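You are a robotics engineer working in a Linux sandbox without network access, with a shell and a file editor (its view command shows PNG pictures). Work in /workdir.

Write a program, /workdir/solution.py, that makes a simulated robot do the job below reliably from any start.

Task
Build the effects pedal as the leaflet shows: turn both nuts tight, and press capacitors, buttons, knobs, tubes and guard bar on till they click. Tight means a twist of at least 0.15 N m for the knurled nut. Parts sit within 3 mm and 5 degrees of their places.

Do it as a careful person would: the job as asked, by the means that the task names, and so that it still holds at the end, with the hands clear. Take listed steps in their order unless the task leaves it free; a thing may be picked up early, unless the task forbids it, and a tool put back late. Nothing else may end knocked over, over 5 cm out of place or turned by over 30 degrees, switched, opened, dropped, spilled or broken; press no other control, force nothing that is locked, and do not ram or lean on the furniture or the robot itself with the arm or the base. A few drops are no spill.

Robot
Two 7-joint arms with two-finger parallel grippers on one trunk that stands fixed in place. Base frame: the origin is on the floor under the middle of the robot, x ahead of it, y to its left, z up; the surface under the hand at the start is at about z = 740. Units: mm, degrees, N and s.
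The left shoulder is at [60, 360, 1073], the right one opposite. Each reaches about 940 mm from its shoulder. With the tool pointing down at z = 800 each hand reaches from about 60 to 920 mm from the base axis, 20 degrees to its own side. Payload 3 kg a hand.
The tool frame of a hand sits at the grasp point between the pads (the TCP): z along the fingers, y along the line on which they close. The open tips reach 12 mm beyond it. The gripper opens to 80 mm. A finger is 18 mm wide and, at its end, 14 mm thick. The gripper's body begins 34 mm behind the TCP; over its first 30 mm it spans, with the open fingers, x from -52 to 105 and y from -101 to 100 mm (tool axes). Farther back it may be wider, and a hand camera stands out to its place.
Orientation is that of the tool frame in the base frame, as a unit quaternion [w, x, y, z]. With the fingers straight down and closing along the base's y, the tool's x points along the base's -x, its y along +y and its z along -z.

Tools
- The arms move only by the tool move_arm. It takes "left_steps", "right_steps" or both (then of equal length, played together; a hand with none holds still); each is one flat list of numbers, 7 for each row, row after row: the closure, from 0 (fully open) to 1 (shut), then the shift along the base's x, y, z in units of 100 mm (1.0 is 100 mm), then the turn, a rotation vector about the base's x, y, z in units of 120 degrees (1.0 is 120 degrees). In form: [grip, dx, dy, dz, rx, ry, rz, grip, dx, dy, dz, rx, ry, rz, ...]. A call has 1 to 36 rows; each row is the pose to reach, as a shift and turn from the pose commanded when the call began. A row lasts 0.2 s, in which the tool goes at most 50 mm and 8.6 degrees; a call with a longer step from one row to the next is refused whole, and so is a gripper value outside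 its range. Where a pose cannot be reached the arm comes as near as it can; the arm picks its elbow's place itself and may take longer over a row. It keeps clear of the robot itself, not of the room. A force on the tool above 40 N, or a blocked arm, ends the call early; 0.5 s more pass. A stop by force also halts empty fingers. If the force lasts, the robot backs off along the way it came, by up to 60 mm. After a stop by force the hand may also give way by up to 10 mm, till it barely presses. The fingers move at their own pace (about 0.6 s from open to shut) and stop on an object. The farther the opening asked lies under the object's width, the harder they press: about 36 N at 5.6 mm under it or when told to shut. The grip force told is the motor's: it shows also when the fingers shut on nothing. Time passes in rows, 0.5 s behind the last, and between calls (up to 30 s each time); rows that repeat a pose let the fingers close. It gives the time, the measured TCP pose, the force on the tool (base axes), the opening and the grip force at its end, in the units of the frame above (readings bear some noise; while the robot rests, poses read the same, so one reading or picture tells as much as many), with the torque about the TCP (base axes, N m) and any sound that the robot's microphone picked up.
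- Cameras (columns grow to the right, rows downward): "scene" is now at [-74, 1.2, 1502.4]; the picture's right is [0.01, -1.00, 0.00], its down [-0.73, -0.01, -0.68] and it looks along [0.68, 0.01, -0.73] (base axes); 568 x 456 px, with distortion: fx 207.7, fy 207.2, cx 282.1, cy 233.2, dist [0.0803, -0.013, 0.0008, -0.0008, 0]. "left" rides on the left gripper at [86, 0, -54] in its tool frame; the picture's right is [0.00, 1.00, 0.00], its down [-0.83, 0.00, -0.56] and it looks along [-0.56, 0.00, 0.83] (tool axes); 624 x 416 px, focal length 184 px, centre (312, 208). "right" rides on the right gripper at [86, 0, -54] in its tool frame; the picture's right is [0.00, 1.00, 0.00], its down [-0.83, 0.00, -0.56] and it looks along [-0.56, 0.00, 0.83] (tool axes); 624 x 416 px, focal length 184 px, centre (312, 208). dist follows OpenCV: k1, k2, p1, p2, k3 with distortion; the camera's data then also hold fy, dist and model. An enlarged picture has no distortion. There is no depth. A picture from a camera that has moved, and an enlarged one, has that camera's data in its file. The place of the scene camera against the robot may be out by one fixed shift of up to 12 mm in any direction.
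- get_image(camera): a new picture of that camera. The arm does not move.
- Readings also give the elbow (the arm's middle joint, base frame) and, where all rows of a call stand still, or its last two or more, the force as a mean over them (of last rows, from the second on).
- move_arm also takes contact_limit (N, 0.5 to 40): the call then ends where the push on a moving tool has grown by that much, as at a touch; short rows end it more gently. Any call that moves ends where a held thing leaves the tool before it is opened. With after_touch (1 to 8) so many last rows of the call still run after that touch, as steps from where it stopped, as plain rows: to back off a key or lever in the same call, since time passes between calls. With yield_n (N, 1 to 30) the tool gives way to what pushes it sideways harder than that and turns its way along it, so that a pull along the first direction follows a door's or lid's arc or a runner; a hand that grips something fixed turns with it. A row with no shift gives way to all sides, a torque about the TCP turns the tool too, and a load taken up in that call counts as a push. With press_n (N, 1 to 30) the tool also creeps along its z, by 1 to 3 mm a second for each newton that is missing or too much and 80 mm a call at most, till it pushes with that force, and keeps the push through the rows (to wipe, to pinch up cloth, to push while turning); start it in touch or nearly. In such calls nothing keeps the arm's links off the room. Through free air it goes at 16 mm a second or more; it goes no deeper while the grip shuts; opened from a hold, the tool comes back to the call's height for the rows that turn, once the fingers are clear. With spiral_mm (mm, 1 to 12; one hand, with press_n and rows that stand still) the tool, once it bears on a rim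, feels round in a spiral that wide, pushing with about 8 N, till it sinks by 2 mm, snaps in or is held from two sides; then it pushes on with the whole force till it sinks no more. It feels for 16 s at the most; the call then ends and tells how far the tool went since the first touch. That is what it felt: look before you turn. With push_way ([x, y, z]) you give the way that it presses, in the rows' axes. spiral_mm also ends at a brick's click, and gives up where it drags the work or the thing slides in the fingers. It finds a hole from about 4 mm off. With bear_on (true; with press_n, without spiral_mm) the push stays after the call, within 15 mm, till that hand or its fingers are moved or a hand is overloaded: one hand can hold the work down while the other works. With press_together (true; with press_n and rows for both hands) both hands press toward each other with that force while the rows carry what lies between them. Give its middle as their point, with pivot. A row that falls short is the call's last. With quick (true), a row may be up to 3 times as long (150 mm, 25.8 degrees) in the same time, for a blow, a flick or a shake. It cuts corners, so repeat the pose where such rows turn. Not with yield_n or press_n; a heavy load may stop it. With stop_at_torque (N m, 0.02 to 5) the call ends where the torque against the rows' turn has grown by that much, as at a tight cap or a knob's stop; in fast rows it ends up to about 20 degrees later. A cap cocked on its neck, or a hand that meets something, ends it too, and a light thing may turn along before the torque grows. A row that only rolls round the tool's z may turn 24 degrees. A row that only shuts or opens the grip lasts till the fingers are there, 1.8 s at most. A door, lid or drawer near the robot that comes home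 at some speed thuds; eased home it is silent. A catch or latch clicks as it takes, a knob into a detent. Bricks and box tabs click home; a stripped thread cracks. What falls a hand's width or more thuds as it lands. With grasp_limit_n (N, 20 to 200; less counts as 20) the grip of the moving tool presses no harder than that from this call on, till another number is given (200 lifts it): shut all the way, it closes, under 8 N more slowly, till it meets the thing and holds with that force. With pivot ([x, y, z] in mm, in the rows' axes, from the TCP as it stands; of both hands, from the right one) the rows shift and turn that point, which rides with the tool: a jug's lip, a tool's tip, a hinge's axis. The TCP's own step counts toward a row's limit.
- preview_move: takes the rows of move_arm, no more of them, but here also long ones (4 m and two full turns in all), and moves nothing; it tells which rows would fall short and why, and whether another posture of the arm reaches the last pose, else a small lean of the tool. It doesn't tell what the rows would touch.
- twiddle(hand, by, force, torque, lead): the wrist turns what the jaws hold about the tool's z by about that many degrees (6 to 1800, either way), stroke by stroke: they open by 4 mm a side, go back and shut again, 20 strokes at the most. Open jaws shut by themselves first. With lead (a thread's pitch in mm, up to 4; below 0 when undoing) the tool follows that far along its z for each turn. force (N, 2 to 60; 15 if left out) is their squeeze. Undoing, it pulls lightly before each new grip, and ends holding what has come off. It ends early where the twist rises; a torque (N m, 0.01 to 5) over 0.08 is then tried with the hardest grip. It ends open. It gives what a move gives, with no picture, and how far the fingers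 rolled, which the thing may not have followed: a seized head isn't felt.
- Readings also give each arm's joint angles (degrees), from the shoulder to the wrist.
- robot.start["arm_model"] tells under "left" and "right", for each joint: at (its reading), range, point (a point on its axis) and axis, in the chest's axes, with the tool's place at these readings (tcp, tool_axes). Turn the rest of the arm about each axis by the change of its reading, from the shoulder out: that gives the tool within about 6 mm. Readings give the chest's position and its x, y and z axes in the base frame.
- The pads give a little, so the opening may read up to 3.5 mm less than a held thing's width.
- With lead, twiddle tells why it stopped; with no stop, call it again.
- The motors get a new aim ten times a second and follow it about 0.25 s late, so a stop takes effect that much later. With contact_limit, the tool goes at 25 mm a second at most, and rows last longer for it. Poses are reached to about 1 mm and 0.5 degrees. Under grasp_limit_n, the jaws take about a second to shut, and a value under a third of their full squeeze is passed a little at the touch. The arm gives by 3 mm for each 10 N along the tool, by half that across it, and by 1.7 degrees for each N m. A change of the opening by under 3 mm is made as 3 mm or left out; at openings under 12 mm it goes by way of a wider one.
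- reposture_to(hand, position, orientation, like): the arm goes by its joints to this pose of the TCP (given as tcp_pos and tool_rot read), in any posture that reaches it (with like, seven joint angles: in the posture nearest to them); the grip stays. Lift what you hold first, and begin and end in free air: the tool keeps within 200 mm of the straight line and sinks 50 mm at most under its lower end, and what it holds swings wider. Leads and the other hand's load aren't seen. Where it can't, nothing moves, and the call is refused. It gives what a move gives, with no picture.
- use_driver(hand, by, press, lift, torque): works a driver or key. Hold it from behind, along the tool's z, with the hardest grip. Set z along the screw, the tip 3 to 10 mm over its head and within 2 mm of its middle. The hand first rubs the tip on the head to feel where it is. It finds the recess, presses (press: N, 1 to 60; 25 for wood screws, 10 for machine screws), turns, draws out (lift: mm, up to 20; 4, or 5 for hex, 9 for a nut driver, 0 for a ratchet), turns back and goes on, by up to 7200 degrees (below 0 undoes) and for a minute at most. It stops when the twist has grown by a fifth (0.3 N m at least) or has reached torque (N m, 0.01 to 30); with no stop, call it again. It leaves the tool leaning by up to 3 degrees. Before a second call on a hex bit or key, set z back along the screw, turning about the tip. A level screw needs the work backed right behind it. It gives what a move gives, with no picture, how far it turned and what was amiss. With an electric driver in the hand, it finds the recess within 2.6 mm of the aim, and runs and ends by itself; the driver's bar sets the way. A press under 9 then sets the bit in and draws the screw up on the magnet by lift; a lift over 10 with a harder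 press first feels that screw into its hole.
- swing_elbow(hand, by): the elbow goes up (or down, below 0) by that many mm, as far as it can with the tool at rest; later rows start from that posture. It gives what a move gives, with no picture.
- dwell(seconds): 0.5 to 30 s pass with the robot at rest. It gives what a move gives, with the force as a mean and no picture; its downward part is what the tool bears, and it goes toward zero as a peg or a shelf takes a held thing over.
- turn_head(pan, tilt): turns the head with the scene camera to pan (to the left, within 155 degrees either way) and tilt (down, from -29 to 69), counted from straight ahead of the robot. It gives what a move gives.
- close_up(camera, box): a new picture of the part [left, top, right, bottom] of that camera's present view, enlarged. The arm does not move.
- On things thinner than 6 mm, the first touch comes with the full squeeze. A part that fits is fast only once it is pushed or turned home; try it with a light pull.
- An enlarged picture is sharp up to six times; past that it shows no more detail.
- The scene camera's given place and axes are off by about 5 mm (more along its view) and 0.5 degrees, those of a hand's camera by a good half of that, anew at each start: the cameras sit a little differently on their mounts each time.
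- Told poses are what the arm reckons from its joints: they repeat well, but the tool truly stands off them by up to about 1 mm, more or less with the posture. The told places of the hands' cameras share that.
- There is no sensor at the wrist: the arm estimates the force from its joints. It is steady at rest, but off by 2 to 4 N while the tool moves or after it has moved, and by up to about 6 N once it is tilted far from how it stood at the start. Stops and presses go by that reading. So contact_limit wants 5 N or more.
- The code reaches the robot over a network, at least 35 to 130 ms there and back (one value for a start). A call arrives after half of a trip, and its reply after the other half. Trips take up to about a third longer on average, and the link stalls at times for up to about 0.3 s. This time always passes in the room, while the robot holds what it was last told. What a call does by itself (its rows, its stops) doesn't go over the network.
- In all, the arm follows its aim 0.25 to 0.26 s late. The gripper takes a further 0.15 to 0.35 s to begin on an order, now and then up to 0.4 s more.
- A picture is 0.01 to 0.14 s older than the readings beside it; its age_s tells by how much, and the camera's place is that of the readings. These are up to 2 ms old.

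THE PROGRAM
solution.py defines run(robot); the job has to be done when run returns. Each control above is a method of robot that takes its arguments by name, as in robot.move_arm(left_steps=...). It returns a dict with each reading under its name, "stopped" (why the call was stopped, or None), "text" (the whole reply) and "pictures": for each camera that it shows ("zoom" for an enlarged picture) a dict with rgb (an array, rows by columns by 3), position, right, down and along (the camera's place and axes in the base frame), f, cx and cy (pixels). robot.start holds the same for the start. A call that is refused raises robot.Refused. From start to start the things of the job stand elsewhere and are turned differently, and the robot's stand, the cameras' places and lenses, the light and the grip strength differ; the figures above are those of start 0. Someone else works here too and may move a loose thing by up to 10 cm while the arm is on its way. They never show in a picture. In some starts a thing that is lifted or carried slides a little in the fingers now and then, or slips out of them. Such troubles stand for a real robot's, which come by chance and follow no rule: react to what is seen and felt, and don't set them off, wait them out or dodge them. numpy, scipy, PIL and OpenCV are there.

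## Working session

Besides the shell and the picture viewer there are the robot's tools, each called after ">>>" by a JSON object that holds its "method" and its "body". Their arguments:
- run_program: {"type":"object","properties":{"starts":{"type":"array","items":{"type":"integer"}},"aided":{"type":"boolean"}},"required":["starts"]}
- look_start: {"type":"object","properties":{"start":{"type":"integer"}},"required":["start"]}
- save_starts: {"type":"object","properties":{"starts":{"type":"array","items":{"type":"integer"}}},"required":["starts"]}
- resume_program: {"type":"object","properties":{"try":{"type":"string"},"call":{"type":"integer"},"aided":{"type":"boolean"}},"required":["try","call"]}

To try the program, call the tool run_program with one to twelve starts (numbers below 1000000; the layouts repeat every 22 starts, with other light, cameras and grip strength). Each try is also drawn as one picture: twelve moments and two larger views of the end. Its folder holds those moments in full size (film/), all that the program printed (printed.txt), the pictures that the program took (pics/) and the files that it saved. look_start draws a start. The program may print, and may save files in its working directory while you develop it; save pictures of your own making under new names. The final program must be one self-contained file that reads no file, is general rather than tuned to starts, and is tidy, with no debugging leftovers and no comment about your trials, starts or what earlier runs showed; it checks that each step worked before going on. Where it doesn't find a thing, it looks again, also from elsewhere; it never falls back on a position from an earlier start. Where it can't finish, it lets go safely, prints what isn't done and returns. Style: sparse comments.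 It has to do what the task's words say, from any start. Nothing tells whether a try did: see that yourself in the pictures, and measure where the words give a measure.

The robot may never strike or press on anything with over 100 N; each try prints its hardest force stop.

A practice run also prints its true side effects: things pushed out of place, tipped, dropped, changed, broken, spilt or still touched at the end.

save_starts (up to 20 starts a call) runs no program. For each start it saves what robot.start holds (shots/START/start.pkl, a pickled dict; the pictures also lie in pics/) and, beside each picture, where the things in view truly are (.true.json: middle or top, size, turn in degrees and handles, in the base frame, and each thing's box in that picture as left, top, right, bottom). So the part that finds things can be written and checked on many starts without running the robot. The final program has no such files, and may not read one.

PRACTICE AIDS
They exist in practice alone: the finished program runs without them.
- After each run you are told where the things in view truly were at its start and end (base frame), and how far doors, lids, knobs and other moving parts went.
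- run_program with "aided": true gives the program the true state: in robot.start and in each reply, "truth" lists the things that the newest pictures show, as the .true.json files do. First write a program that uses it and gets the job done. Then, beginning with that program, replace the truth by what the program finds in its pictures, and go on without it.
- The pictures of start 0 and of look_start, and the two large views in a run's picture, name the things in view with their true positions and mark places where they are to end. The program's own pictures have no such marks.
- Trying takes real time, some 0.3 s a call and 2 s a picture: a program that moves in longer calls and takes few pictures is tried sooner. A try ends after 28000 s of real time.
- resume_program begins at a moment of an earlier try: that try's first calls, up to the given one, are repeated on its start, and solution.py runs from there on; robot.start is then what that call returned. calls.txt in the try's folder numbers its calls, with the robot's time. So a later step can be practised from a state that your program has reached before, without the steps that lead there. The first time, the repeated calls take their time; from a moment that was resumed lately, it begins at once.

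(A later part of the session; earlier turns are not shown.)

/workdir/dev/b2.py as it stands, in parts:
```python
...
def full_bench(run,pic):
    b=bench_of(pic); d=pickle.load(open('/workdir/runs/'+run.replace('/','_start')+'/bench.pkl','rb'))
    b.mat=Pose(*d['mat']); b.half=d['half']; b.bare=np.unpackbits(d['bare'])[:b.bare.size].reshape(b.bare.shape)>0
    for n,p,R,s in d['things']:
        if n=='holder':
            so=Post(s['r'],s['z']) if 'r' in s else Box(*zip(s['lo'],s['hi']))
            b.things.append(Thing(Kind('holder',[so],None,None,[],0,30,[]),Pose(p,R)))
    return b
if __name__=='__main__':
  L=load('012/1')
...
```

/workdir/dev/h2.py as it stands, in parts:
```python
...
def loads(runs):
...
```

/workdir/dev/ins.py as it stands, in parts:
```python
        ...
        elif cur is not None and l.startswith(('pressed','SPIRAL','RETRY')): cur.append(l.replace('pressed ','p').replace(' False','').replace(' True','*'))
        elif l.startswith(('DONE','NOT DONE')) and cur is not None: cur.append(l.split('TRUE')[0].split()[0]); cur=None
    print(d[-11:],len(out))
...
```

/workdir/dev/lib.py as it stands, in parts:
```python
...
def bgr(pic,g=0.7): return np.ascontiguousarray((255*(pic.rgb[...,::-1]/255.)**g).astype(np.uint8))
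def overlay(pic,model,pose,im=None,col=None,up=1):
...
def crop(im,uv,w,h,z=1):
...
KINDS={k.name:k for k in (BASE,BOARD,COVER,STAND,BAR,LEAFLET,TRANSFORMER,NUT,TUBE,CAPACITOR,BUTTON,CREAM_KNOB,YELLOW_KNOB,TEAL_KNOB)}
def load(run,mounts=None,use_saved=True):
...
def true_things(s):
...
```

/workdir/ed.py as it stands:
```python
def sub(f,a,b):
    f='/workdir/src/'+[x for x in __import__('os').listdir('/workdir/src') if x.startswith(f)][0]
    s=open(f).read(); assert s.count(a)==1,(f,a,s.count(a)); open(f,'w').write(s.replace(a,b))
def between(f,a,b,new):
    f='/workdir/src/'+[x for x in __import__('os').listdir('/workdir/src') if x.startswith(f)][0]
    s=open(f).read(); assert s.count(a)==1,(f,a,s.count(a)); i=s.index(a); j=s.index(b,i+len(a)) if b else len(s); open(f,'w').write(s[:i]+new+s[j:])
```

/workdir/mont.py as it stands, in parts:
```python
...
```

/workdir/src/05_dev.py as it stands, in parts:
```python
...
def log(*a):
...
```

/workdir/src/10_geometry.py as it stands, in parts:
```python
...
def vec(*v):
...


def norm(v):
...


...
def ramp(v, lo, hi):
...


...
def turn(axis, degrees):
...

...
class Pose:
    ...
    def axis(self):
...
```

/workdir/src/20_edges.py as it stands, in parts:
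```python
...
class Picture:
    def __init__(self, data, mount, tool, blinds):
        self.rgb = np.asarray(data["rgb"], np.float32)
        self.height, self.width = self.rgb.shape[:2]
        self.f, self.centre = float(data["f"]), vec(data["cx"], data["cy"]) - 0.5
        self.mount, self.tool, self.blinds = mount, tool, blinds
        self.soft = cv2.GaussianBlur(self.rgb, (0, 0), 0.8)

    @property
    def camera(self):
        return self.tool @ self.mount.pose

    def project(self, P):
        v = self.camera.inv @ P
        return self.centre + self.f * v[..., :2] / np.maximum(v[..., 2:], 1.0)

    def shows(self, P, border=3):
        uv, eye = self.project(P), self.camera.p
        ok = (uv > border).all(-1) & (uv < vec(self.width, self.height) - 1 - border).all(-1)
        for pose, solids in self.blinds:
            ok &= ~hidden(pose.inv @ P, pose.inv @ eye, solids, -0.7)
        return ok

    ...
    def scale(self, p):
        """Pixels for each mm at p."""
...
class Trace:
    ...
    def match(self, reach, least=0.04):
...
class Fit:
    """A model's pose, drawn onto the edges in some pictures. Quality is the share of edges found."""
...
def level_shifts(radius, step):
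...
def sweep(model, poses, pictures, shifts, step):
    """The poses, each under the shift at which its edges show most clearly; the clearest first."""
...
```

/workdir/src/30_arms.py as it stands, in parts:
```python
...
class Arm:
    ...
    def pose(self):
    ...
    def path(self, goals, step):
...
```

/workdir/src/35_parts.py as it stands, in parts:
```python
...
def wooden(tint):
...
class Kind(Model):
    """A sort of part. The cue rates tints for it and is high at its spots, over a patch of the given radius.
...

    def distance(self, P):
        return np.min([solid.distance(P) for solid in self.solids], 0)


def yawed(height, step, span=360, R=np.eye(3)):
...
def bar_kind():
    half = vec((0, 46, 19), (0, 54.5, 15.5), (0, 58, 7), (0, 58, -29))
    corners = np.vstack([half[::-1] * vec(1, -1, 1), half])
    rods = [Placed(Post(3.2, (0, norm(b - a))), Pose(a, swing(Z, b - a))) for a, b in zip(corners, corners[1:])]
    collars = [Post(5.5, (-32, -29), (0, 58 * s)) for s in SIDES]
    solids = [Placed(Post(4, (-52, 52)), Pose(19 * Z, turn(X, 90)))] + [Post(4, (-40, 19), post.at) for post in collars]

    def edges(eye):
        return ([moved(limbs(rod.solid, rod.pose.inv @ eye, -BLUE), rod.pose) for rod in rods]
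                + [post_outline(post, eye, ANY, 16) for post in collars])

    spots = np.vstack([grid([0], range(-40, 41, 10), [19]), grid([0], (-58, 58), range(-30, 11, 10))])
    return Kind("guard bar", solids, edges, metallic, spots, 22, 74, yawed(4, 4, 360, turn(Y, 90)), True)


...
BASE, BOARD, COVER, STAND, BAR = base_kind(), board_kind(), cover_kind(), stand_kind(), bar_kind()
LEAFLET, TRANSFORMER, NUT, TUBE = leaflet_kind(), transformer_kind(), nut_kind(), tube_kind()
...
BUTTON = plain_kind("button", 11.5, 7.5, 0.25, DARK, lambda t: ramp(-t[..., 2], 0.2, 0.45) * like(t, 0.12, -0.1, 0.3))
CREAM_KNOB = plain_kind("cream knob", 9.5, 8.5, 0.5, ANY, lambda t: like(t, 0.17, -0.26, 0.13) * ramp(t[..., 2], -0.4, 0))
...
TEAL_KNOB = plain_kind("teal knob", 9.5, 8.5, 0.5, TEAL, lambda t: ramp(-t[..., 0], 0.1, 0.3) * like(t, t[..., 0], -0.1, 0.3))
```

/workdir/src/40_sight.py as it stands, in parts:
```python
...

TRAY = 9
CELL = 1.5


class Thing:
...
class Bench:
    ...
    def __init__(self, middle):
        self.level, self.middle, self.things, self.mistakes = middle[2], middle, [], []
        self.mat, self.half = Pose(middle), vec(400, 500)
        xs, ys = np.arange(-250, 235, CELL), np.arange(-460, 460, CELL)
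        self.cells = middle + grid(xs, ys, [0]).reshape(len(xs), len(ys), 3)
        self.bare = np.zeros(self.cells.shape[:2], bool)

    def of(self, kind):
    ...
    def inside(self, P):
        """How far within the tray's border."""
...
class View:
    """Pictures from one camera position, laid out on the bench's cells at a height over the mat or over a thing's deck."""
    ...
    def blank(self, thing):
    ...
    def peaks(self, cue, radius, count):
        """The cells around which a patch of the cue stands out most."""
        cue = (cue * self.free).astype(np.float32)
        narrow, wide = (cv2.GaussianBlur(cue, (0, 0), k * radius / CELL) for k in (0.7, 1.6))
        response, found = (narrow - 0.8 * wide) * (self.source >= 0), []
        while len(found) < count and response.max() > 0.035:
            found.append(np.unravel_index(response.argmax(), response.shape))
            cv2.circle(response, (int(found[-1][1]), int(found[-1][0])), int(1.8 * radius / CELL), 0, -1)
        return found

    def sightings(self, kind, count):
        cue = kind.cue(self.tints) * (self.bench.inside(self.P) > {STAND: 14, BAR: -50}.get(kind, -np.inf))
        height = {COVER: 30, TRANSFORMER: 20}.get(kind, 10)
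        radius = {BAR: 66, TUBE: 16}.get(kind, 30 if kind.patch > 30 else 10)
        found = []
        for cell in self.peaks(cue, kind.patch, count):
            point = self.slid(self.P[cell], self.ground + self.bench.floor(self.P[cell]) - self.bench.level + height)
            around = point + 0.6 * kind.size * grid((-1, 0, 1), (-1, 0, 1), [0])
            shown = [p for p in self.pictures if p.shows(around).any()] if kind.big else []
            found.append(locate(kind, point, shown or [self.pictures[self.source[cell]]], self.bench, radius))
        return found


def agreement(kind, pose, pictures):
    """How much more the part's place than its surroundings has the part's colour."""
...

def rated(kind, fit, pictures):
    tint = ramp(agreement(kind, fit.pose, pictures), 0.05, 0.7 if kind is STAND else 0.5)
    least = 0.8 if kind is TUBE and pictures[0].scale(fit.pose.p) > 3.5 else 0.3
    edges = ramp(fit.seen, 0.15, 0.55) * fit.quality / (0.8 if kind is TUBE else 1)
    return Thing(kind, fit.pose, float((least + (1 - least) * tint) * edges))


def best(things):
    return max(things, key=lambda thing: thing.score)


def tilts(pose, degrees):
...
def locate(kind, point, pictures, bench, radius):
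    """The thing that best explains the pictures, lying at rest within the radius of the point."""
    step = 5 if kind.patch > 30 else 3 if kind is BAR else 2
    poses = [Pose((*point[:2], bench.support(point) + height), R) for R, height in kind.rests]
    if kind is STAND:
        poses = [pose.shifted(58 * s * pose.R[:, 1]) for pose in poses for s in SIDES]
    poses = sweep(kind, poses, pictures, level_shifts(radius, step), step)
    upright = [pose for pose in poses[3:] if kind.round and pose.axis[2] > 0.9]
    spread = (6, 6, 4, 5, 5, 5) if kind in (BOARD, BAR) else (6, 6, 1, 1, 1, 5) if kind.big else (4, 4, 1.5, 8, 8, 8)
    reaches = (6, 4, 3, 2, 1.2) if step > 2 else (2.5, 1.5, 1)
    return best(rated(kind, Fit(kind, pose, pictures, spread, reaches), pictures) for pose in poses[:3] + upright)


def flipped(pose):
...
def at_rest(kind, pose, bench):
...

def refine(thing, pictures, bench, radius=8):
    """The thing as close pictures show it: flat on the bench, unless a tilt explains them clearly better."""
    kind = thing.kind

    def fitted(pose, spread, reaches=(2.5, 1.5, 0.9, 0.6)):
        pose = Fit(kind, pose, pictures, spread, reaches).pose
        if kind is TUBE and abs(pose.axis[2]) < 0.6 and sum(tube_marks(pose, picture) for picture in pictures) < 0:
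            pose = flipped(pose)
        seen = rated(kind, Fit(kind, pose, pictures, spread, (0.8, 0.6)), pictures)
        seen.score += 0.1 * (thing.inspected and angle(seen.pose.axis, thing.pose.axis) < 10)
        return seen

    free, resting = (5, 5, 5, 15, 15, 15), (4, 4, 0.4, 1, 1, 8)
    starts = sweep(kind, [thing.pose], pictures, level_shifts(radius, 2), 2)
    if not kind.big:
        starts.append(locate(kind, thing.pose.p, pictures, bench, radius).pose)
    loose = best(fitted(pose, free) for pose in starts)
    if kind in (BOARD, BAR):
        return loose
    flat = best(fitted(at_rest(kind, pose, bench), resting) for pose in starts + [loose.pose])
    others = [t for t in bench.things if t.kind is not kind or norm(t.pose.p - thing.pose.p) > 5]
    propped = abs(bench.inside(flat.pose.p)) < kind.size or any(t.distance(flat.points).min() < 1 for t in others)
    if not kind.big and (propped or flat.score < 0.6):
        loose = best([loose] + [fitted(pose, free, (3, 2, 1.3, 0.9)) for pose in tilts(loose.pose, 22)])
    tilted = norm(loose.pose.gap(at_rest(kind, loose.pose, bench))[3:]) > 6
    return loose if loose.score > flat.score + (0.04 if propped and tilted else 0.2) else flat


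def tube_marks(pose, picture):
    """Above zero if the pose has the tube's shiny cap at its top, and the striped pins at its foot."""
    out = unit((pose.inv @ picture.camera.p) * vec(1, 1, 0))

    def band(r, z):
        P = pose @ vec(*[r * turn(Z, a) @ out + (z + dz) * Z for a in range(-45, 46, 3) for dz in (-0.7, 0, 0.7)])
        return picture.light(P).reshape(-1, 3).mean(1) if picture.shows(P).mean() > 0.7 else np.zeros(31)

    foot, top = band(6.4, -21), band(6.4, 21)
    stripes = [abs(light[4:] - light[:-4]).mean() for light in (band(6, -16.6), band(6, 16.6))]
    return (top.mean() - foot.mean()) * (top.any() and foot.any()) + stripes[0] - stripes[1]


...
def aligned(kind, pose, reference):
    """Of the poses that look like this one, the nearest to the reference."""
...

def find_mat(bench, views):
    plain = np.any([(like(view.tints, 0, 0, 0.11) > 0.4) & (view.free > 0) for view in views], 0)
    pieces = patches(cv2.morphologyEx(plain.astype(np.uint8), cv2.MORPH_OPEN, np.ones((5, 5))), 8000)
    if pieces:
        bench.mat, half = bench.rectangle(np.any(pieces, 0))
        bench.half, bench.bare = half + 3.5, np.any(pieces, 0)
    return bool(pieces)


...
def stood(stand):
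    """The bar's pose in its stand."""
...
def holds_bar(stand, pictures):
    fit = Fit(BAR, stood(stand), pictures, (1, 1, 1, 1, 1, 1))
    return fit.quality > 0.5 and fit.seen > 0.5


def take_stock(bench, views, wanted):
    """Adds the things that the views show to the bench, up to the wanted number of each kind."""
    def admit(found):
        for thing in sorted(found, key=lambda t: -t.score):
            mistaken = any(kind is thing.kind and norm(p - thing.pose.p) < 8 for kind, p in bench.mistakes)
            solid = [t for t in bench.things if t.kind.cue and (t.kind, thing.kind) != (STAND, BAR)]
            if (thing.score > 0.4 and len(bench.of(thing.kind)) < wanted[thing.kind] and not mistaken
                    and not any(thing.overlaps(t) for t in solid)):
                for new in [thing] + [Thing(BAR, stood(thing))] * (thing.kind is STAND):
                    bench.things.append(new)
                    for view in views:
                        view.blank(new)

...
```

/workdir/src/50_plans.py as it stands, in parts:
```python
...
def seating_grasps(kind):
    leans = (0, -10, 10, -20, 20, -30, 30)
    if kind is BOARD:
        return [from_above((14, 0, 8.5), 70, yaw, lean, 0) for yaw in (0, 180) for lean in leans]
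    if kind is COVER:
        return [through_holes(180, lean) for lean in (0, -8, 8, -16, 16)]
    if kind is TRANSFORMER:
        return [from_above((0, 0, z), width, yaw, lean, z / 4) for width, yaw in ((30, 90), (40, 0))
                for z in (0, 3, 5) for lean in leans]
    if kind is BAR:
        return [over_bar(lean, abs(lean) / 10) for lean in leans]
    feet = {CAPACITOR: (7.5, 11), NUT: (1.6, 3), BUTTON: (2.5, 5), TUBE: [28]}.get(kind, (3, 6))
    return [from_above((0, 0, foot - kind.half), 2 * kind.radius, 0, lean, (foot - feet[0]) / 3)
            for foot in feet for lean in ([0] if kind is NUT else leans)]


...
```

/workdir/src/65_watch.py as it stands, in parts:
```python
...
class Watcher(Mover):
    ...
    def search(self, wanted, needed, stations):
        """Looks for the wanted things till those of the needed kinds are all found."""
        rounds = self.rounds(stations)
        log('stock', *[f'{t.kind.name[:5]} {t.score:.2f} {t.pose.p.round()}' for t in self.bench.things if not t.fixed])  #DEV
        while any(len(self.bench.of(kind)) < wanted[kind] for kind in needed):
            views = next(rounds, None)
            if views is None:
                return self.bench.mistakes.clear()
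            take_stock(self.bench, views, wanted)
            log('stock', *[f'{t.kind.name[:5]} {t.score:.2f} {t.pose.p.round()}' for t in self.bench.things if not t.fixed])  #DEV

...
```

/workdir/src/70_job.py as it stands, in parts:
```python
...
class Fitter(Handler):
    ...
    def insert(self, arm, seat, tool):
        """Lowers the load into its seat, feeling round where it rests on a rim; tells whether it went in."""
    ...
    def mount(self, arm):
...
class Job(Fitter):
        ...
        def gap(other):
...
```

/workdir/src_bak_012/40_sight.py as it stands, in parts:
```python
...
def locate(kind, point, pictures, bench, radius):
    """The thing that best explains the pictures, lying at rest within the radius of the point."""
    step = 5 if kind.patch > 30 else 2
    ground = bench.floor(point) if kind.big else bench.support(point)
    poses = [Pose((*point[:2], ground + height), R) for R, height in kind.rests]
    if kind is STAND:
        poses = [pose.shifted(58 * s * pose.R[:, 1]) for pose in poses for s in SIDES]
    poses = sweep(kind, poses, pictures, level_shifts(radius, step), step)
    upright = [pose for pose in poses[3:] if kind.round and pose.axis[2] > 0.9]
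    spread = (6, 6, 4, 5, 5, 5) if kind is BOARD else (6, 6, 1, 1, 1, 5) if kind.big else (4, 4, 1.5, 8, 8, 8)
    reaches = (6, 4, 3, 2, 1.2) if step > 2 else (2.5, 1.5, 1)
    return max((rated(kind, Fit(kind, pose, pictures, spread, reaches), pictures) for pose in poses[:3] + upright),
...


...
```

```bash
cd /workdir; cat > /tmp/e3.py <<'E'
import sys; sys.path.insert(0,'/workdir')
from ed import *
between('40','def rated(kind, fit, pictures):','def best(','''def rated(kind, fit, pictures):
    """The fitted thing with a score. Shiny parts mirror their neighbours, so from close by their edges count most."""
    tint = ramp(agreement(kind, fit.pose, pictures), 0.05, 0.7 if kind is STAND else 0.5)
    shiny = kind is BAR or kind in (TUBE, NUT) and pictures[0].scale(fit.pose.p) > 3.5
    least = 0.7 if shiny else 0.3
    edges = ramp(fit.seen, 0.15, 0.55) * fit.quality / {TUBE: 0.75, BAR: 0.55}.get(kind, 1)
    return Thing(kind, fit.pose, float((least + (1 - least) * tint) * edges))


''')
sub('40','spread = (6, 6, 4, 5, 5, 5) if kind in (BOARD, BAR) else','spread = (6, 6, 4, 5, 5, 5) if kind is BOARD else')
sub('40','''    if kind in (BOARD, BAR):
        return loose
''','''    if kind is BOARD:
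        return loose
''')
sub('40','fit = Fit(BAR, stood(stand)','fit = Fit(BAR.untoned, stood(stand)')
E
python /tmp/e3.py; cat > dev/b7.py <<'E'
from b2 import *
for run in ('018/0','018/10','012/1'):
    L=load(run); n=0; last=None
    groups={}
    for i in range(len(L)):
        e=L.idx[i]
        groups.setdefault((e['hand'],tuple(np.round(e['tool'][0]))),[]).append(i) if (last is None or True) else 0
    done=0
    for key,ids in groups.items():
        ids=ids[:4]
        if len(ids)<4 or ids[3]-ids[0]!=3: continue
        tb=[t for i in ids for t in (L.idx[i]['truth'] or []) if 'bar' in t['name']]
        if not tb or abs(tb[0]['tilt']-92)>3: continue
        pics=[L[i] for i in ids]; b=full_bench(run,pics[0]); b.things=[t for t in b.things if t.kind is not BAR]
        v=View(pics,b)
        for t in b.things: v.blank(t)
        t0=time.time(); f=v.sightings(BAR,2); c=vec(*tb[0]['centre'])
        print(run,ids[0],key[0],[(round(t.score,2),(t.pose@(-8.5*Z)-c).round().tolist()) for t in f],'%.1fs'%(time.time()-t0)); done+=1
        if done>5: break
E
cd dev; python b7.py
```

```text
018/0 139 left [(1.01, [2.0, -1.0, -0.0]), (1.02, [2.0, -1.0, -0.0])] 7.9s
018/0 143 right [(0.83, [-1.0, 4.0, -0.0]), (0.83, [-1.0, 4.0, -0.0])] 3.7s
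018/0 147 left [(0.53, [34.0, -31.0, -1.0]), (0.36, [305.0, 133.0, -1.0])] 8.8s
018/0 151 right [(0.43, [249.0, -375.0, -1.0]), (0.35, [249.0, 209.0, -1.0])] 6.2s
018/0 159 left [(0.97, [1.0, -0.0, -0.0]), (0.95, [1.0, -0.0, -0.0])] 6.9s
018/0 163 right [(1.15, [-1.0, 2.0, -0.0]), (1.14, [-1.0, 2.0, -1.0])] 3.3s
018/10 53 left [(0.11, [-183.0, 59.0, -1.0]), (0.13, [-180.0, 72.0, -1.0])] 2.6s
018/10 57 right [(0.36, [-235.0, 88.0, -1.0]), (0.29, [-115.0, -2.0, -1.0])] 5.1s
018/10 61 left [(1.13, [1.0, 1.0, -1.0]), (1.13, [1.0, 1.0, -1.0])] 2.5s
018/10 65 right [(1.19, [-0.0, 1.0, 0.0]), (1.19, [-0.0, 1.0, 0.0])] 8.7s
018/10 74 left [(0.13, [-179.0, 72.0, -1.0]), (0.12, [-182.0, 59.0, -1.0])] 2.4s
018/10 78 right [(0.37, [-116.0, -1.0, -1.0]), (0.34, [-235.0, 102.0, -1.0])] 4.7s
```

```bash
cd /workdir; cat > dev/f4.py <<'E'
from b2 import *
ims=[]
for s in range(12):
    run='018/%d'%s; L=load(run)
    groups={}
    for i in range(min(30,len(L))):
        e=L.idx[i]; groups.setdefault((e['hand'],tuple(np.round(e['tool'][0]))),[]).append(i)
    G=[ids[:4] for ids in groups.values() if len(ids)>=5][:2]
    later=L[G[1][-1]+3]; b=full_bench(run,later)
    vs=[]
    for ids in G:
        pics=[L[i] for i in ids]
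        cast=[e['cast'] for e in L.idx[ids[-1]+2:] if e['hand']==pics[0].hand][0]
        for p in pics: p.mount.cast=cast
        vs.append(View(pics,b,0))
    wood=np.any([(wooden(v.tints)>0.4)&(v.free>0) for v in vs],0); w=wood.mean(1); k=np.argmax(w>0.3)
    print(s,'front',round(b.cells[k,0,0]),'tray front',round(b.mat.p[0]-b.half.min()),w[k-6:k+8:2].round(2),w[:k-6].max().round(2) if k>6 else '')
    if s in (2,3): ims.append(cv2.resize((np.any([(wooden(v.tints)>0.4)&(v.free>0) for v in vs],0)*255).astype(np.uint8)[::-1,::-1],None,fx=1,fy=1))
cv2.imwrite('/tmp/a.png',np.hstack(ims))
E
cd dev; python f4.py; cat ../runs/018_start*/log.txt | grep -a '^stock .' | sed -e 's/\[[^]]*\]//g' | tr -s ' ' '\n' | grep -v stock | paste - - | awk '{a[$1]=a[$1]" "$2} END{for(k in a) print k, a[k]}' | python -c "
import sys,numpy as np
for l in sys.stdin:
    w=l.split()
    try: v=np.array(w[1:],float); print(w[0],len(v),np.percentile(v,[0,5,10,25,50]).round(2))
    except Exception as e: print(l[:50])
"
```

```text
0 front 435 tray front 464 [0.03 0.03 0.03 0.64 0.98 0.99 0.99] 0.03
1 front 386 tray front 414 [0.06 0.07 0.05 0.86 0.98 0.98 0.98] 0.07
2 front 385 tray front 416 [0.15 0.18 0.13 0.71 0.99 0.99 0.99] 0.15
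3 front 385 tray front 415 [0.05 0.03 0.06 0.8  0.97 0.96 0.96] 0.06
4 front 386 tray front 410 [0.02 0.02 0.02 0.92 0.99 0.99 1.  ] 0.02
5 front 484 tray front 513 [0.02 0.02 0.02 0.5  0.99 0.99 1.  ] 0.02
6 front 434 tray front 465 [0.04 0.04 0.04 0.39 0.97 0.97 0.97] 0.03
7 front 436 tray front 466 [0.04 0.04 0.04 0.89 0.95 0.95 0.96] 0.04
8 front 385 tray front 416 [0.05 0.06 0.05 0.4  0.99 0.99 0.98] 0.05
guard 96 [0.7  0.84 1.   1.   1.  ]
yello 74 [0.52 0.75 0.81 0.85 1.  ]
circu 12 [0.78 0.78 0.78 0.8  0.82]
nut 97 [0.4  0.43 0.5  0.85 0.93]
capac 44 [0.64 0.78 0.8  0.94 0.96]
cream 74 [0.72 0.75 0.77 0.8  0.83]
trans 12 [0.48 0.71 0.9  0.91 0.94]
tube 150 [0.47 0.49 0.63 1.04 1.06]
butto 147 [0.72 0.79 0.83 0.97 1.  ]
cover 32 [0.89 0.92 0.95 0.96 0.96]
teal 74 [0.41 0.44 0.45 0.48 0.86]Traceback (most recent call last):
  File "/workdir/dev/f4.py", line 13, in <module>
    cast=[e['cast'] for e in L.idx[ids[-1]+2:] if e['hand']==pics[0].hand][0]
         ~~~~~~~~~~~~~~~~~~~~~~~~~~~~~~~~~~~~~~~~~~~~~~~~~~~~~~~~~~~~~~~~~^^^
IndexError: list index out of range
```

```bash
cd /workdir; for s in $(seq 0 11); do grep -a '^stock .' runs/018_start$s/log.txt | head -1 | sed -e 's/  */ /g' | grep -o 'teal [^]]*]\|trans [^]]*]\|tube [^]]*]' | tr '\n' ' '; echo; done; cd dev; python - <<'E'
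from lib import *
for t in true_things(3): print(t['name'],t['centre'],t['tilt'],end='; ')
L=load('018/3'); 
for i in range(8,22):
    p=L[i]
    if p.shows(vec(729,-236,757)[None])[0]: print(i,p.project(vec(729,-236,757)))
E
```

```text
trans 0.97 [523. -34. 761.] tube 1.10 [ 484. -103. 759.] tube 0.99 [ 702. -273. 759.] teal 0.96 [ 827. -317. 748.] 
trans 0.93 [506. 155. 761.] tube 1.01 [ 740. -115. 760.] tube 0.97 [511. 80. 760.] teal 0.73 [627. -61. 758.] 
trans 0.96 [602. 64. 761.] tube 1.15 [457. -31. 760.] tube 0.95 [703. -61. 760.] teal 0.86 [ 658. -176. 758.] 
trans 0.91 [ 527. -116. 761.] tube 1.08 [739. -71. 759.] tube 1.08 [ 404. -312. 751.] teal 0.44 [826. 476. 750.] 
trans 0.90 [ 681. -186. 761.] tube 1.11 [ 420. -130. 760.] tube 1.01 [ 485. -133. 760.] teal 1.00 [ 528. -174. 758.] 
trans 0.91 [ 766. -130. 761.] tube 1.09 [ 683. -172. 760.] teal 0.99 [815. 53. 757.] tube 0.96 [ 582. -121. 760.] 
trans 0.91 [467. 242. 761.] tube 1.01 [ 783. -134. 760.] tube 0.97 [ 483. -133. 759.] teal 0.95 [537. 41. 757.] 
trans 0.97 [ 593. -158. 761.] tube 1.10 [ 798. -275. 759.] tube 0.96 [ 669. -255. 759.] teal 0.81 [517. -9. 757.] 
trans 0.95 [538. 161. 761.] tube 1.06 [490. 57. 760.] tube 1.05 [ 638. -107. 759.] teal 0.77 [431. 65. 759.] 
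trans 0.94 [421. 141. 761.] tube 0.97 [547. -76. 760.] teal 0.84 [ 506. -136. 758.] tube 0.50 [229. 140. 768.] 
trans 0.98 [755. 225. 761.] tube 1.05 [579. -23. 759.] tube 1.00 [ 660. -151. 760.] teal 0.95 [ 546. -110. 749.] 
trans 0.48 [498. -62. 752.] tube 1.08 [603. -60. 760.] tube 1.06 [ 743. -204. 759.] teal 0.88 [609. -6. 758.] 
circuit board [483.0, 278.0, 774.0] 8; transformer [527.0, -116.0, 761.0] 0; pedal cover [654.0, 310.0, 772.0] 0; blue capacitor [429.0, -64.0, 756.0] 90; blue capacitor [513.0, 5.0, 756.0] 90; knurled nut [472.0, -3.0, 754.0] 0; knurled nut [694.0, 11.0, 754.0] 0; foot button [453.0, -164.0, 756.0] 0; foot button [595.0, -123.0, 756.0] 0; cream knob [394.0, -182.0, 749.0] 90; yellow knob [424.0, -107.0, 757.0] 0; teal knob [730.0, -236.0, 757.0] 0; amplifier tube [405.0, -310.0, 750.0] 92; amplifier tube [741.0, -72.0, 759.0] 92; guard bar [690.0, -190.0, 783.0] 0; pedal base [605.0, 40.0, 783.0] 0; 10 [133.07 217.71]
14 [349.38 300.86]
15 [268.87 219.66]
```

```bash
cd /workdir/dev; python - <<'E'
from b2 import *
L=load('018/3'); ims=[]
for i in (14,15):
    p=L[i]; p.mount.cast=[e['cast'] for e in L.idx[20:] if e['hand']==p.hand][0]; c=vec(730,-236,757.5); b=full_bench('018/3',L[25])
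    t=locate(TEAL_KNOB,c,[p],b,10); f=Fit(TEAL_KNOB,t.pose,[p],(4,4,1,8,8,8),(1.5,1)); print(t.score,t.pose.p,f.quality,f.seen,agreement(TEAL_KNOB,t.pose,[p]),p.tint(t.pose@TEAL_KNOB.spots).mean(0),p.mount.cast)
    ims.append(crop(overlay(p,TEAL_KNOB,t.pose),p.project(c),400,300,3))
L=load('018/11'); print([ (t['centre'],t['tilt']) for t in true_things(11) if 'transf' in t['name']])
for i in range(4,16):
    p=L[i]; c=vec(498,-62,755)
    if p.shows(c[None])[0] and p.scale(c)>1.5: ims.append(crop(bgr(p),p.project(c),400,300,2)); break
cv2.imwrite('/tmp/a.png',np.hstack(ims))
E
```

```text
0.41234174749898994 [ 728.61 -236.    758.7 ] 0.5666403265373215 1.0 0.329871075034191 [-0.15 -0.09 -0.29] [-0.05 -0.01 -0.  ]
0.10693203188081928 [ 730.46 -237.93  758.93] 0.36535061976712613 1.0 0.0 [ 0.03 -0.11 -0.21] [-0.05 -0.01 -0.  ]
[([501.0, -65.0, 758.0], 38)]
```

View /tmp/a.png

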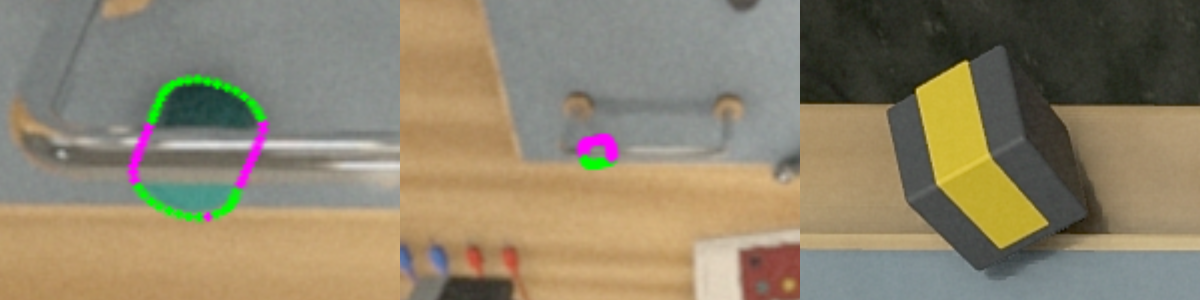

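```bash
cd /workdir; cat > /tmp/e4.py <<'E'
import sys; sys.path.insert(0,'/workdir')
from ed import *
sub('35','''    return Kind("guard bar", solids, edges, metallic, spots, 22, 74, yawed(4, 4, 360, turn(Y, 90)), True)
''','''    kind = Kind("guard bar", solids, edges, metallic, spots, 22, 74, yawed(4.5, 4, 360, turn(Y, 90)))
    kind.opaque = rods
    return kind
''')
sub('40','''TRAY = 9
CELL = 1.5
''','''TRAY = 9
CELL = 1.5
FAINT, SURE = 0.4, 0.58
''')
sub('40','self.mat, self.half = Pose(middle), vec(400, 500)','self.mat, self.half, self.front = Pose(middle), vec(400, 500), -np.inf')
sub('40','''        cue = kind.cue(self.tints) * (self.bench.inside(self.P) > {STAND: 14, BAR: -50}.get(kind, -np.inf))
''','''        within = self.bench.inside(self.P) > {STAND: 14, BAR: -50}.get(kind, -np.inf)
        cue = kind.cue(self.tints) * within * (self.P[..., 0] > self.bench.front + 8)
''')
sub('40','''            found.append(locate(kind, point, shown or [self.pictures[self.source[cell]]], self.bench, radius))
        return found
''','''            thing = locate(kind, point, shown or [self.pictures[self.source[cell]]], self.bench, radius)
            thing.score *= 1 - 0.4 * ramp(-self.bench.inside(thing.pose.p), 50, 110)
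            found.append(thing)
        return [thing for thing in found if thing.pose.p[0] > self.bench.front]
''')
sub('40','''def find_mat(bench, views):
    plain''','''def find_mat(bench, views):
    """Takes the mat's place, and that of the table's front edge, from views."""
    wood = np.any([(wooden(view.tints) > 0.4) & (view.free > 0) for view in views], 0)
    bench.front = bench.cells[np.argmax(wood.mean(1) > 0.35), 0, 0]
    plain''')
sub('40','''        bench.half, bench.bare = half + 3.5, np.any(pieces, 0)
    return bool(pieces)
''','''        bench.half, bench.bare = half + 3.5, np.any(pieces, 0)
        bench.front = min(bench.front, bench.cells[bench.bare][:, 0].min())
''')
sub('40','''    """Adds the things that the views show to the bench, up to the wanted number of each kind."""
''','''    """Adds the things that the views show to the bench, up to the wanted number of each kind.
    Those seen but faintly so far have to give way to better ones."""
''')
sub('40','if (thing.score > 0.4 and len','if (thing.score > FAINT and len')
sub('40','''        return found

    for view in views:
        for thing in bench.things:
''','''        return found + [thing for thing in faint if thing.kind is kind]

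    faint = [thing for thing in bench.things if not thing.sure]
    bench.things = [thing for thing in bench.things if thing.sure]
    for view in views:
        for thing in bench.things:
''')
sub('40','''    def distance(self, P):
        return self.kind.distance(self.pose.inv @ P)
''','''    @property
    def sure(self):
        return self.fixed or self.score > SURE

    def distance(self, P):
        return self.kind.distance(self.pose.inv @ P)
''')
sub('65','while any(len(self.bench.of(kind)) < wanted[kind] for kind in needed):','while any(sum(thing.sure for thing in self.bench.of(kind)) < wanted[kind] for kind in needed):')

# refine
between('40','def refine(thing','def tube_marks','''def refine(thing, pictures, bench, radius=8):
    """The thing as close pictures show it: flat on the bench, unless a tilt explains them clearly better."""
    kind = thing.kind

    def fitted(pose, spread, reaches=(2.5, 1.5, 0.9, 0.6)):
        pose = Fit(kind, pose, pictures, spread, reaches).pose
        if kind is TUBE and not thing.inspected and abs(pose.axis[2]) < 0.6:
            pose = flipped(pose) if sum(tube_marks(pose, picture) for picture in pictures) < 0 else pose
        return rated(kind, Fit(kind, pose, pictures, spread, (0.8, 0.6)), pictures)

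    free, level = (5, 5, 5, 15, 15, 15), (4, 4, 0.4, 1, 1, 8)
    starts = sweep(kind, [thing.pose], pictures, level_shifts(radius, 2), 2)
    if thing.inspected:
        spread = (3, 3, 0.5, 1, 1, 3) if lies_flat(thing, bench) else (3, 3, 1.5, 3, 3, 3)
        return best(fitted(pose, spread) for pose in [thing.pose] + starts)
    if not kind.big:
        starts.append(locate(kind, thing.pose.p, pictures, bench, radius).pose)
    loose = best(fitted(pose, free) for pose in starts)
    if kind is BOARD:
        return loose
    flat = best(fitted(at_rest(kind, pose, bench), level) for pose in starts + [loose.pose])
    others = [t for t in bench.things if norm(t.pose.p - thing.pose.p) > 5]
    propped = abs(bench.inside(flat.pose.p)) < kind.size or any(t.distance(flat.points).min() < 1 for t in others)
    if not kind.big and (propped or flat.score < 0.6):
        loose = best([loose] + [fitted(pose, free, (3, 2, 1.3, 0.9)) for pose in tilts(loose.pose, 22)])
    return loose if loose.score > flat.score + (0.04 if propped and not lies_flat(loose, bench, 6) else 0.2) else flat


''')
sub('40','''def refine(thing''','''def lies_flat(thing, bench, degrees=3):
    return norm(thing.pose.gap(at_rest(thing.kind, thing.pose, bench))[3:]) < degrees


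def refine(thing''')
E
python /tmp/e4.py; cat > dev/r1.py <<'E'
from b2 import *
import re
# replay inspect / hover pictures
def events(run):
    L=load(run); prev=None
    lines=open('/workdir/runs/'+run.replace('/','_start')+'/log.txt').read().split('\n')
    last=''
    for l in lines:
        if l.startswith(('PLAN','CARRY')): last='hover'
        if l.startswith(('DONE','NOT DONE','TROUBLE','CLEAR','stock','load')): last='inspect'
        m=re.match(r'see ([a-z ]+) \[([\d, ]+)\] (\S+) \[([^\]]*)\]',l)
        if m:
            ids=[int(v) for v in m[2].split(',')]; yield last,KINDS[m[1]],[L[i] for i in ids],float(m[3]),np.array(m[4].split(),float)
            if last=='hover': last='inspect'
def truth_of(kind,p,near):
    ts=[t for t in p.truth or [] if kind.name.split()[-1] in t['name'] and kind.name.split()[0] in t['name']]
    return ts and min(ts,key=lambda t:norm(vec(*t['centre'])-near))
def blinded(b,p,own):
    p.blinds=[*p.blinds,*((t.pose,t.kind.opaque) for t in b.things if t.kind.big and t not in own and t.kind.edges)]; return p
if __name__=='__main__':
  R={}
  for s in map(int,sys.argv[2:]):
    run='018/%d'%s
    for mode,kind,pics,score,pos in events(run):
        if mode!=sys.argv[1] or kind is BAR: continue
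        b=full_bench(run,pics[-1]); th=min(b.of(kind),key=lambda t:norm(t.pose.p-pos)); th.inspected=mode=='hover'
        t=truth_of(kind,pics[-1],pos); pics=[blinded(b,p,[th]) for p in pics]
        seen=refine(th,pics,b,6 if mode=='hover' else 10); g=th.pose.gap(aligned(kind,seen.pose,th.pose))
        err=norm((vec(*t['centre'])-seen.pose.p)[:2]) if t else -1
        R.setdefault(kind.name,[]).append((seen.score,score,norm(g[:3]),norm(g[3:]),err))
        if seen.score<0.55 or norm(g[:3])>3 or norm(g[3:])>6: print(run,pics[-1].id,kind.name,'%.2f (was %.2f)'%(seen.score,score),g.round(1),'err %.1f'%err,'prior err',t and (vec(*t['centre'])-th.pose.p).round())
  for k,v in R.items(): print(k,len(v),np.percentile(v,[10,50,90],axis=0).T.round(2).tolist())
E
cd dev; time python r1.py hover 0 1 2 3 4 5 6 7 8 10 11
```

```text
018/2 83 nut 0.66 (was 0.85) [ 0.3  6.4  0.1  0.2  0.  -1.6] err 180.4 prior err [164. -69.   1.]
018/2 86 nut 0.51 (was 0.55) [ 0.6 -0.3 -0.  -0.2  0.1 -0.2] err 181.3 prior err [169. -68.   1.]
018/8 108 tube 0.10 (was 0.19) [-1.8  7.  -0.  -0.3 -0.1  2.5] err 46.9 prior err [-4. 54. -1.]
018/10 17 cream knob 0.50 (was 0.59) [-0.8 -0.4  0.7 -1.  -0.7 -0. ] err 0.5 prior err [-1.  0. -1.]
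circuit board 11 [[0.68, 0.69, 0.82], [0.78, 0.79, 0.92], [0.29, 0.53, 1.03], [0.21, 0.41, 0.75], [0.41, 1.7, 2.71]]
transformer 12 [[0.83, 0.86, 0.88], [0.93, 0.96, 0.98], [0.37, 0.91, 1.27], [0.18, 0.44, 0.82], [0.45, 0.72, 1.31]]
capacitor 29 [[0.92, 0.96, 0.99], [1.03, 1.06, 1.09], [0.34, 0.69, 1.35], [0.33, 0.76, 1.42], [0.42, 0.86, 1.3]]
cover 9 [[0.82, 0.84, 0.84], [0.92, 0.94, 0.94], [0.59, 0.88, 0.99], [0.13, 0.49, 1.01], [0.26, 0.67, 0.94]]
nut 30 [[0.61, 0.65, 0.75], [0.37, 0.78, 0.85], [0.28, 0.77, 2.29], [0.34, 0.59, 1.15], [0.35, 0.82, 174.41]]
button 16 [[0.87, 0.95, 0.99], [0.98, 1.04, 1.08], [0.34, 0.6, 1.55], [0.1, 0.22, 0.43], [0.37, 0.71, 1.14]]
cream knob 9 [[0.77, 0.95, 0.96], [0.87, 1.05, 1.06], [0.16, 0.88, 1.12], [0.24, 0.34, 0.69], [0.15, 0.54, 0.93]]
yellow knob 19 [[0.84, 0.92, 0.94], [0.88, 1.01, 1.05], [0.16, 0.34, 0.91], [0.12, 0.41, 0.84], [0.46, 0.74, 0.91]]
teal knob 7 [[0.75, 0.82, 0.9], [0.85, 0.93, 1.01], [0.43, 0.71, 2.06], [0.29, 0.48, 1.69], [0.63, 1.03, 1.25]]
tube 51 [[0.71, 0.77, 1.01], [0.6, 0.7, 1.03], [0.29, 0.53, 1.15], [0.23, 0.6, 0.81], [1.09, 1.66, 2.78]]
real	0m20.681s
user	0m20.254s
sys	0m0.429s
```

```bash
cd /workdir/dev; cat > r2.py <<'E'
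from r1 import *
for s in map(int,sys.argv[1:]):
    run='018/%d'%s; out=[]
    for mode,kind,pics,score,pos in events(run):
        if mode!='inspect' or kind not in (NUT,BUTTON,CREAM_KNOB) or len(pics)>1: continue
        b=full_bench(run,pics[-1]); th=min(b.of(kind),key=lambda t:norm(t.pose.p-pos)); pics=[blinded(b,p,[th]) for p in pics]
        near=min(pics[-1].truth,key=lambda t:norm(vec(*t['centre'])-pos)); name=near['name'] if norm(vec(*near['centre'])-pos)<15 else 'nothing'
        if name=='nothing' and pos[0]<410: continue
        sc=[refine(Thing(k,th.pose),pics,b,10).score for k in (NUT,BUTTON,CREAM_KNOB)]
        out.append(f'{kind.name[:3]}/{name.split()[-1][:4]} '+' '.join('%.2f'%v for v in sc))
    print(s,' | '.join(out),flush=True)
E
(python r2.py 0 2 3 5 7 & python r2.py 1 6 8 11; wait)
```

```text
0 nut/nut 0.91 0.33 0.16 | nut/nut 0.64 0.30 0.20 | but/butt 0.68 0.92 0.19 | but/butt 0.62 0.96 0.19 | cre/knob 0.42 0.11 0.96
1 nut/nut 0.61 0.43 0.22 | nut/nut 0.60 0.34 0.29 | but/butt 0.56 0.95 0.16 | but/butt 0.59 0.92 0.19 | but/butt 0.67 0.91 0.16 | cre/knob 0.46 0.15 0.94
6 nut/nut 0.58 0.25 0.23 | nut/nut 0.84 0.22 0.22 | but/butt 0.62 0.92 0.20 | but/butt 0.60 0.92 0.19 | cre/knob 0.38 0.06 0.93
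2 nut/nut 0.65 0.51 0.43 | nut/nut 0.67 0.50 0.41 | nut/butt 0.66 0.73 0.16 | nut/butt 0.50 0.89 0.22 | nut/butt 0.57 0.70 0.16 | nut/butt 0.68 0.90 0.24 | nut/noth 0.38 0.17 0.09 | nut/noth 0.18 0.03 0.04 | nut/noth 0.21 0.06 0.05 | nut/noth 0.48 0.23 0.10
8 nut/nut 0.60 0.10 0.14 | nut/nut 0.66 0.52 0.27 | but/butt 0.62 0.97 0.19 | but/butt 0.61 0.88 0.21 | cre/knob 0.47 0.23 0.86
11 nut/nut 0.65 0.31 0.28 | nut/nut 0.59 0.41 0.61 | but/butt 0.71 0.96 0.18 | but/butt 0.52 0.87 0.21 | cre/knob 0.45 0.30 0.84
3 nut/nut 0.62 0.14 0.16 | nut/nut 0.74 0.42 0.29 | nut/nut 0.71 0.31 0.18 | nut/nut 0.76 0.29 0.18 | nut/nut 0.71 0.36 0.28 | nut/nut 0.73 0.30 0.19 | nut/nut 0.74 0.27 0.22 | nut/nut 0.66 0.31 0.26
5 nut/nut 0.63 0.14 0.16 | nut/nut 0.69 0.08 0.15 | but/butt 0.54 1.00 0.23 | but/butt 0.46 1.00 0.18 | cre/knob 0.40 0.11 0.94
7 nut/nut 0.67 0.42 0.52 | nut/nut 0.61 0.44 0.46 | but/butt 0.52 0.96 0.13 | but/butt 0.71 0.89 0.20 | but/butt 0.62 0.93 0.17 | cre/knob 0.43 0.14 0.90 | cre/knob 0.53 0.16 0.88
```

```bash
cd /workdir/dev; cat > h3.py <<'E'
from h2 import *
ims=[]
for run,p in loads(['018/1','018/6','018/7','012/12','012/16','012/17']):
    kind,ih=p.load
    if kind is not BAR: continue
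    if run.startswith('012'): print('old',run,p.id,ih.p); 
    t=[t for t in p.truth if 'bar' in t['name']]; c=vec(*t[0]['centre'])
    out=[f'{run}:{p.id}','prior',p.tool.R.T@(c-p.tool@ih@(-8.5*Z))]
    for sp in ((3,3,3,4,4,4),(1,0.4,1,0.3,0.5,0.3)):
        f=Fit(BAR.untoned,ih,[p],sp,(2,1.2,0.8,0.5),held=True); out+=['q %.2f'%f.quality,ih.gap(f.pose).round(1),(p.tool.R.T@(c-p.tool@f.pose@(-8.5*Z))).round(1)]
    print(*out)
    if len(ims)<2 and run=='018/1': ims.append(overlay(p,BAR.untoned,p.tool@f.pose))
cv2.imwrite('/tmp/a.png',np.hstack(ims))
E
python h3.py
```

```text
018/1:137 prior [0.55 0.44 0.75] q 0.76 [ 0.4 -0.3 -0.  -1.2 -0.3  0.2] [0.2 0.6 0.8] q 0.73 [ 0.4 -0.5 -0.1 -0.2  0.1  0.3] [0.2 1.  0.8]
018/1:138 prior [ 1.82 -0.11 -1.96] q 0.77 [ 1.8 -0.1 -3.3 -1.4  3.5  0.2] [-0.5 -0.2  1.3] q 0.66 [ 0.3 -0.2  0.1 -0.1  0.   0.5] [ 1.5  0.1 -2. ]
018/6:136 prior [-0.38  0.48  0.35] q 0.78 [ 0.3 -0.1 -3.7 -1.  -0.8  0. ] [-0.5  0.4  4.1] q 0.73 [-0.2 -0.6 -0.4 -0.2  0.   0.2] [-0.2  1.   0.8]
018/6:137 prior [ 0.08  0.88 -1.82] q 0.69 [ 0.4  0.6 -3.2 -1.5  3.1 -0.5] [-0.8  0.1  1.4] q 0.60 [-0.3  0.2 -0.2  0.  -0.1 -0.1] [ 0.4  0.6 -1.6]
018/7:156 prior [-0.08  0.43  0.12] q 0.87 [-0.7 -0.2 -2.2 -0.6  2.3  0.1] [0.3 0.6 2.3] q 0.81 [-0.8 -0.3 -0.3 -0.1 -0.   0.2] [0.7 0.8 0.4]
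018/7:157 prior [ 0.87 -0.57 -1.36] q 0.84 [-0.2 -0.5 -3.2 -0.   3.7  0.3] [ 0.5 -0.1  1.9] q 0.68 [ 0.4 -0.4 -0.8  0.  -0.   0.2] [ 0.5 -0.1 -0.6]
old 012/12 155 [ 0.32 10.25 60.18]
012/12:155 prior [ -0.8   -6.79 -38.65] q 0.54 [-0.5 -1.1  0.6  1.3 -1.4  1.9] [ -0.   -5.5 -39.3] q 0.50 [-0.9  0.3 -0.3  0.  -0.   0. ] [  0.1  -7.  -38.4]
old 012/12 156 [-1.19  9.08 63.95]
012/12:156 prior [  0.08  -6.1  -42.6 ] q 0.72 [ 1.5 -0.   0.1  0.  -2.6  0.9] [ -1.   -6.1 -42.7] q 0.67 [ 0.1  0.1  0.1  0.  -0.   0.1] [  0.   -6.2 -42.7]
old 012/16 139 [-0.17 10.25 61.25]
012/16:139 prior [  0.76  -6.74 -39.01] q 0.53 [-0.3 -0.3 -0.  -1.3  1.5  0.6] [  0.9  -6.6 -39. ] q 0.41 [-0.4  0.1 -0.1 -0.   0.1  0.1] [  1.1  -6.9 -38.9]
old 012/16 140 [-0.17 10.62 64.34]
012/16:140 prior [ -0.19  -7.47 -42.23] q 0.72 [-1.4 -0.2  0.6 -2.  -1.7  0.4] [  1.4  -7.6 -42.8] q 0.67 [-1.  -0.7  0.  -0.2 -0.   0.3] [  0.8  -6.8 -42.3]
old 012/17 136 [ 0.59 10.25 60.45]
012/17:136 prior [  0.87  -8.39 -39.26] q 0.51 [ 0.9  0.6 -0.3  0.2 -4.3  0.7] [  0.6  -9.  -38.9] q 0.46 [ 0.2  0.3 -0.3  0.   0.   0.1] [  0.7  -8.7 -39. ]
old 012/17 137 [-0.04  9.84 63.74]
012/17:137 prior [  1.41  -7.   -42.23] q 0.67 [ 0.9 -0.6 -0.4  0.  -1.6  0.7] [  0.8  -6.4 -41.8] q 0.64 [-0.7 -0.4 -0.  -0.1 -0.   0.3] [  2.1  -6.6 -42.2]
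```

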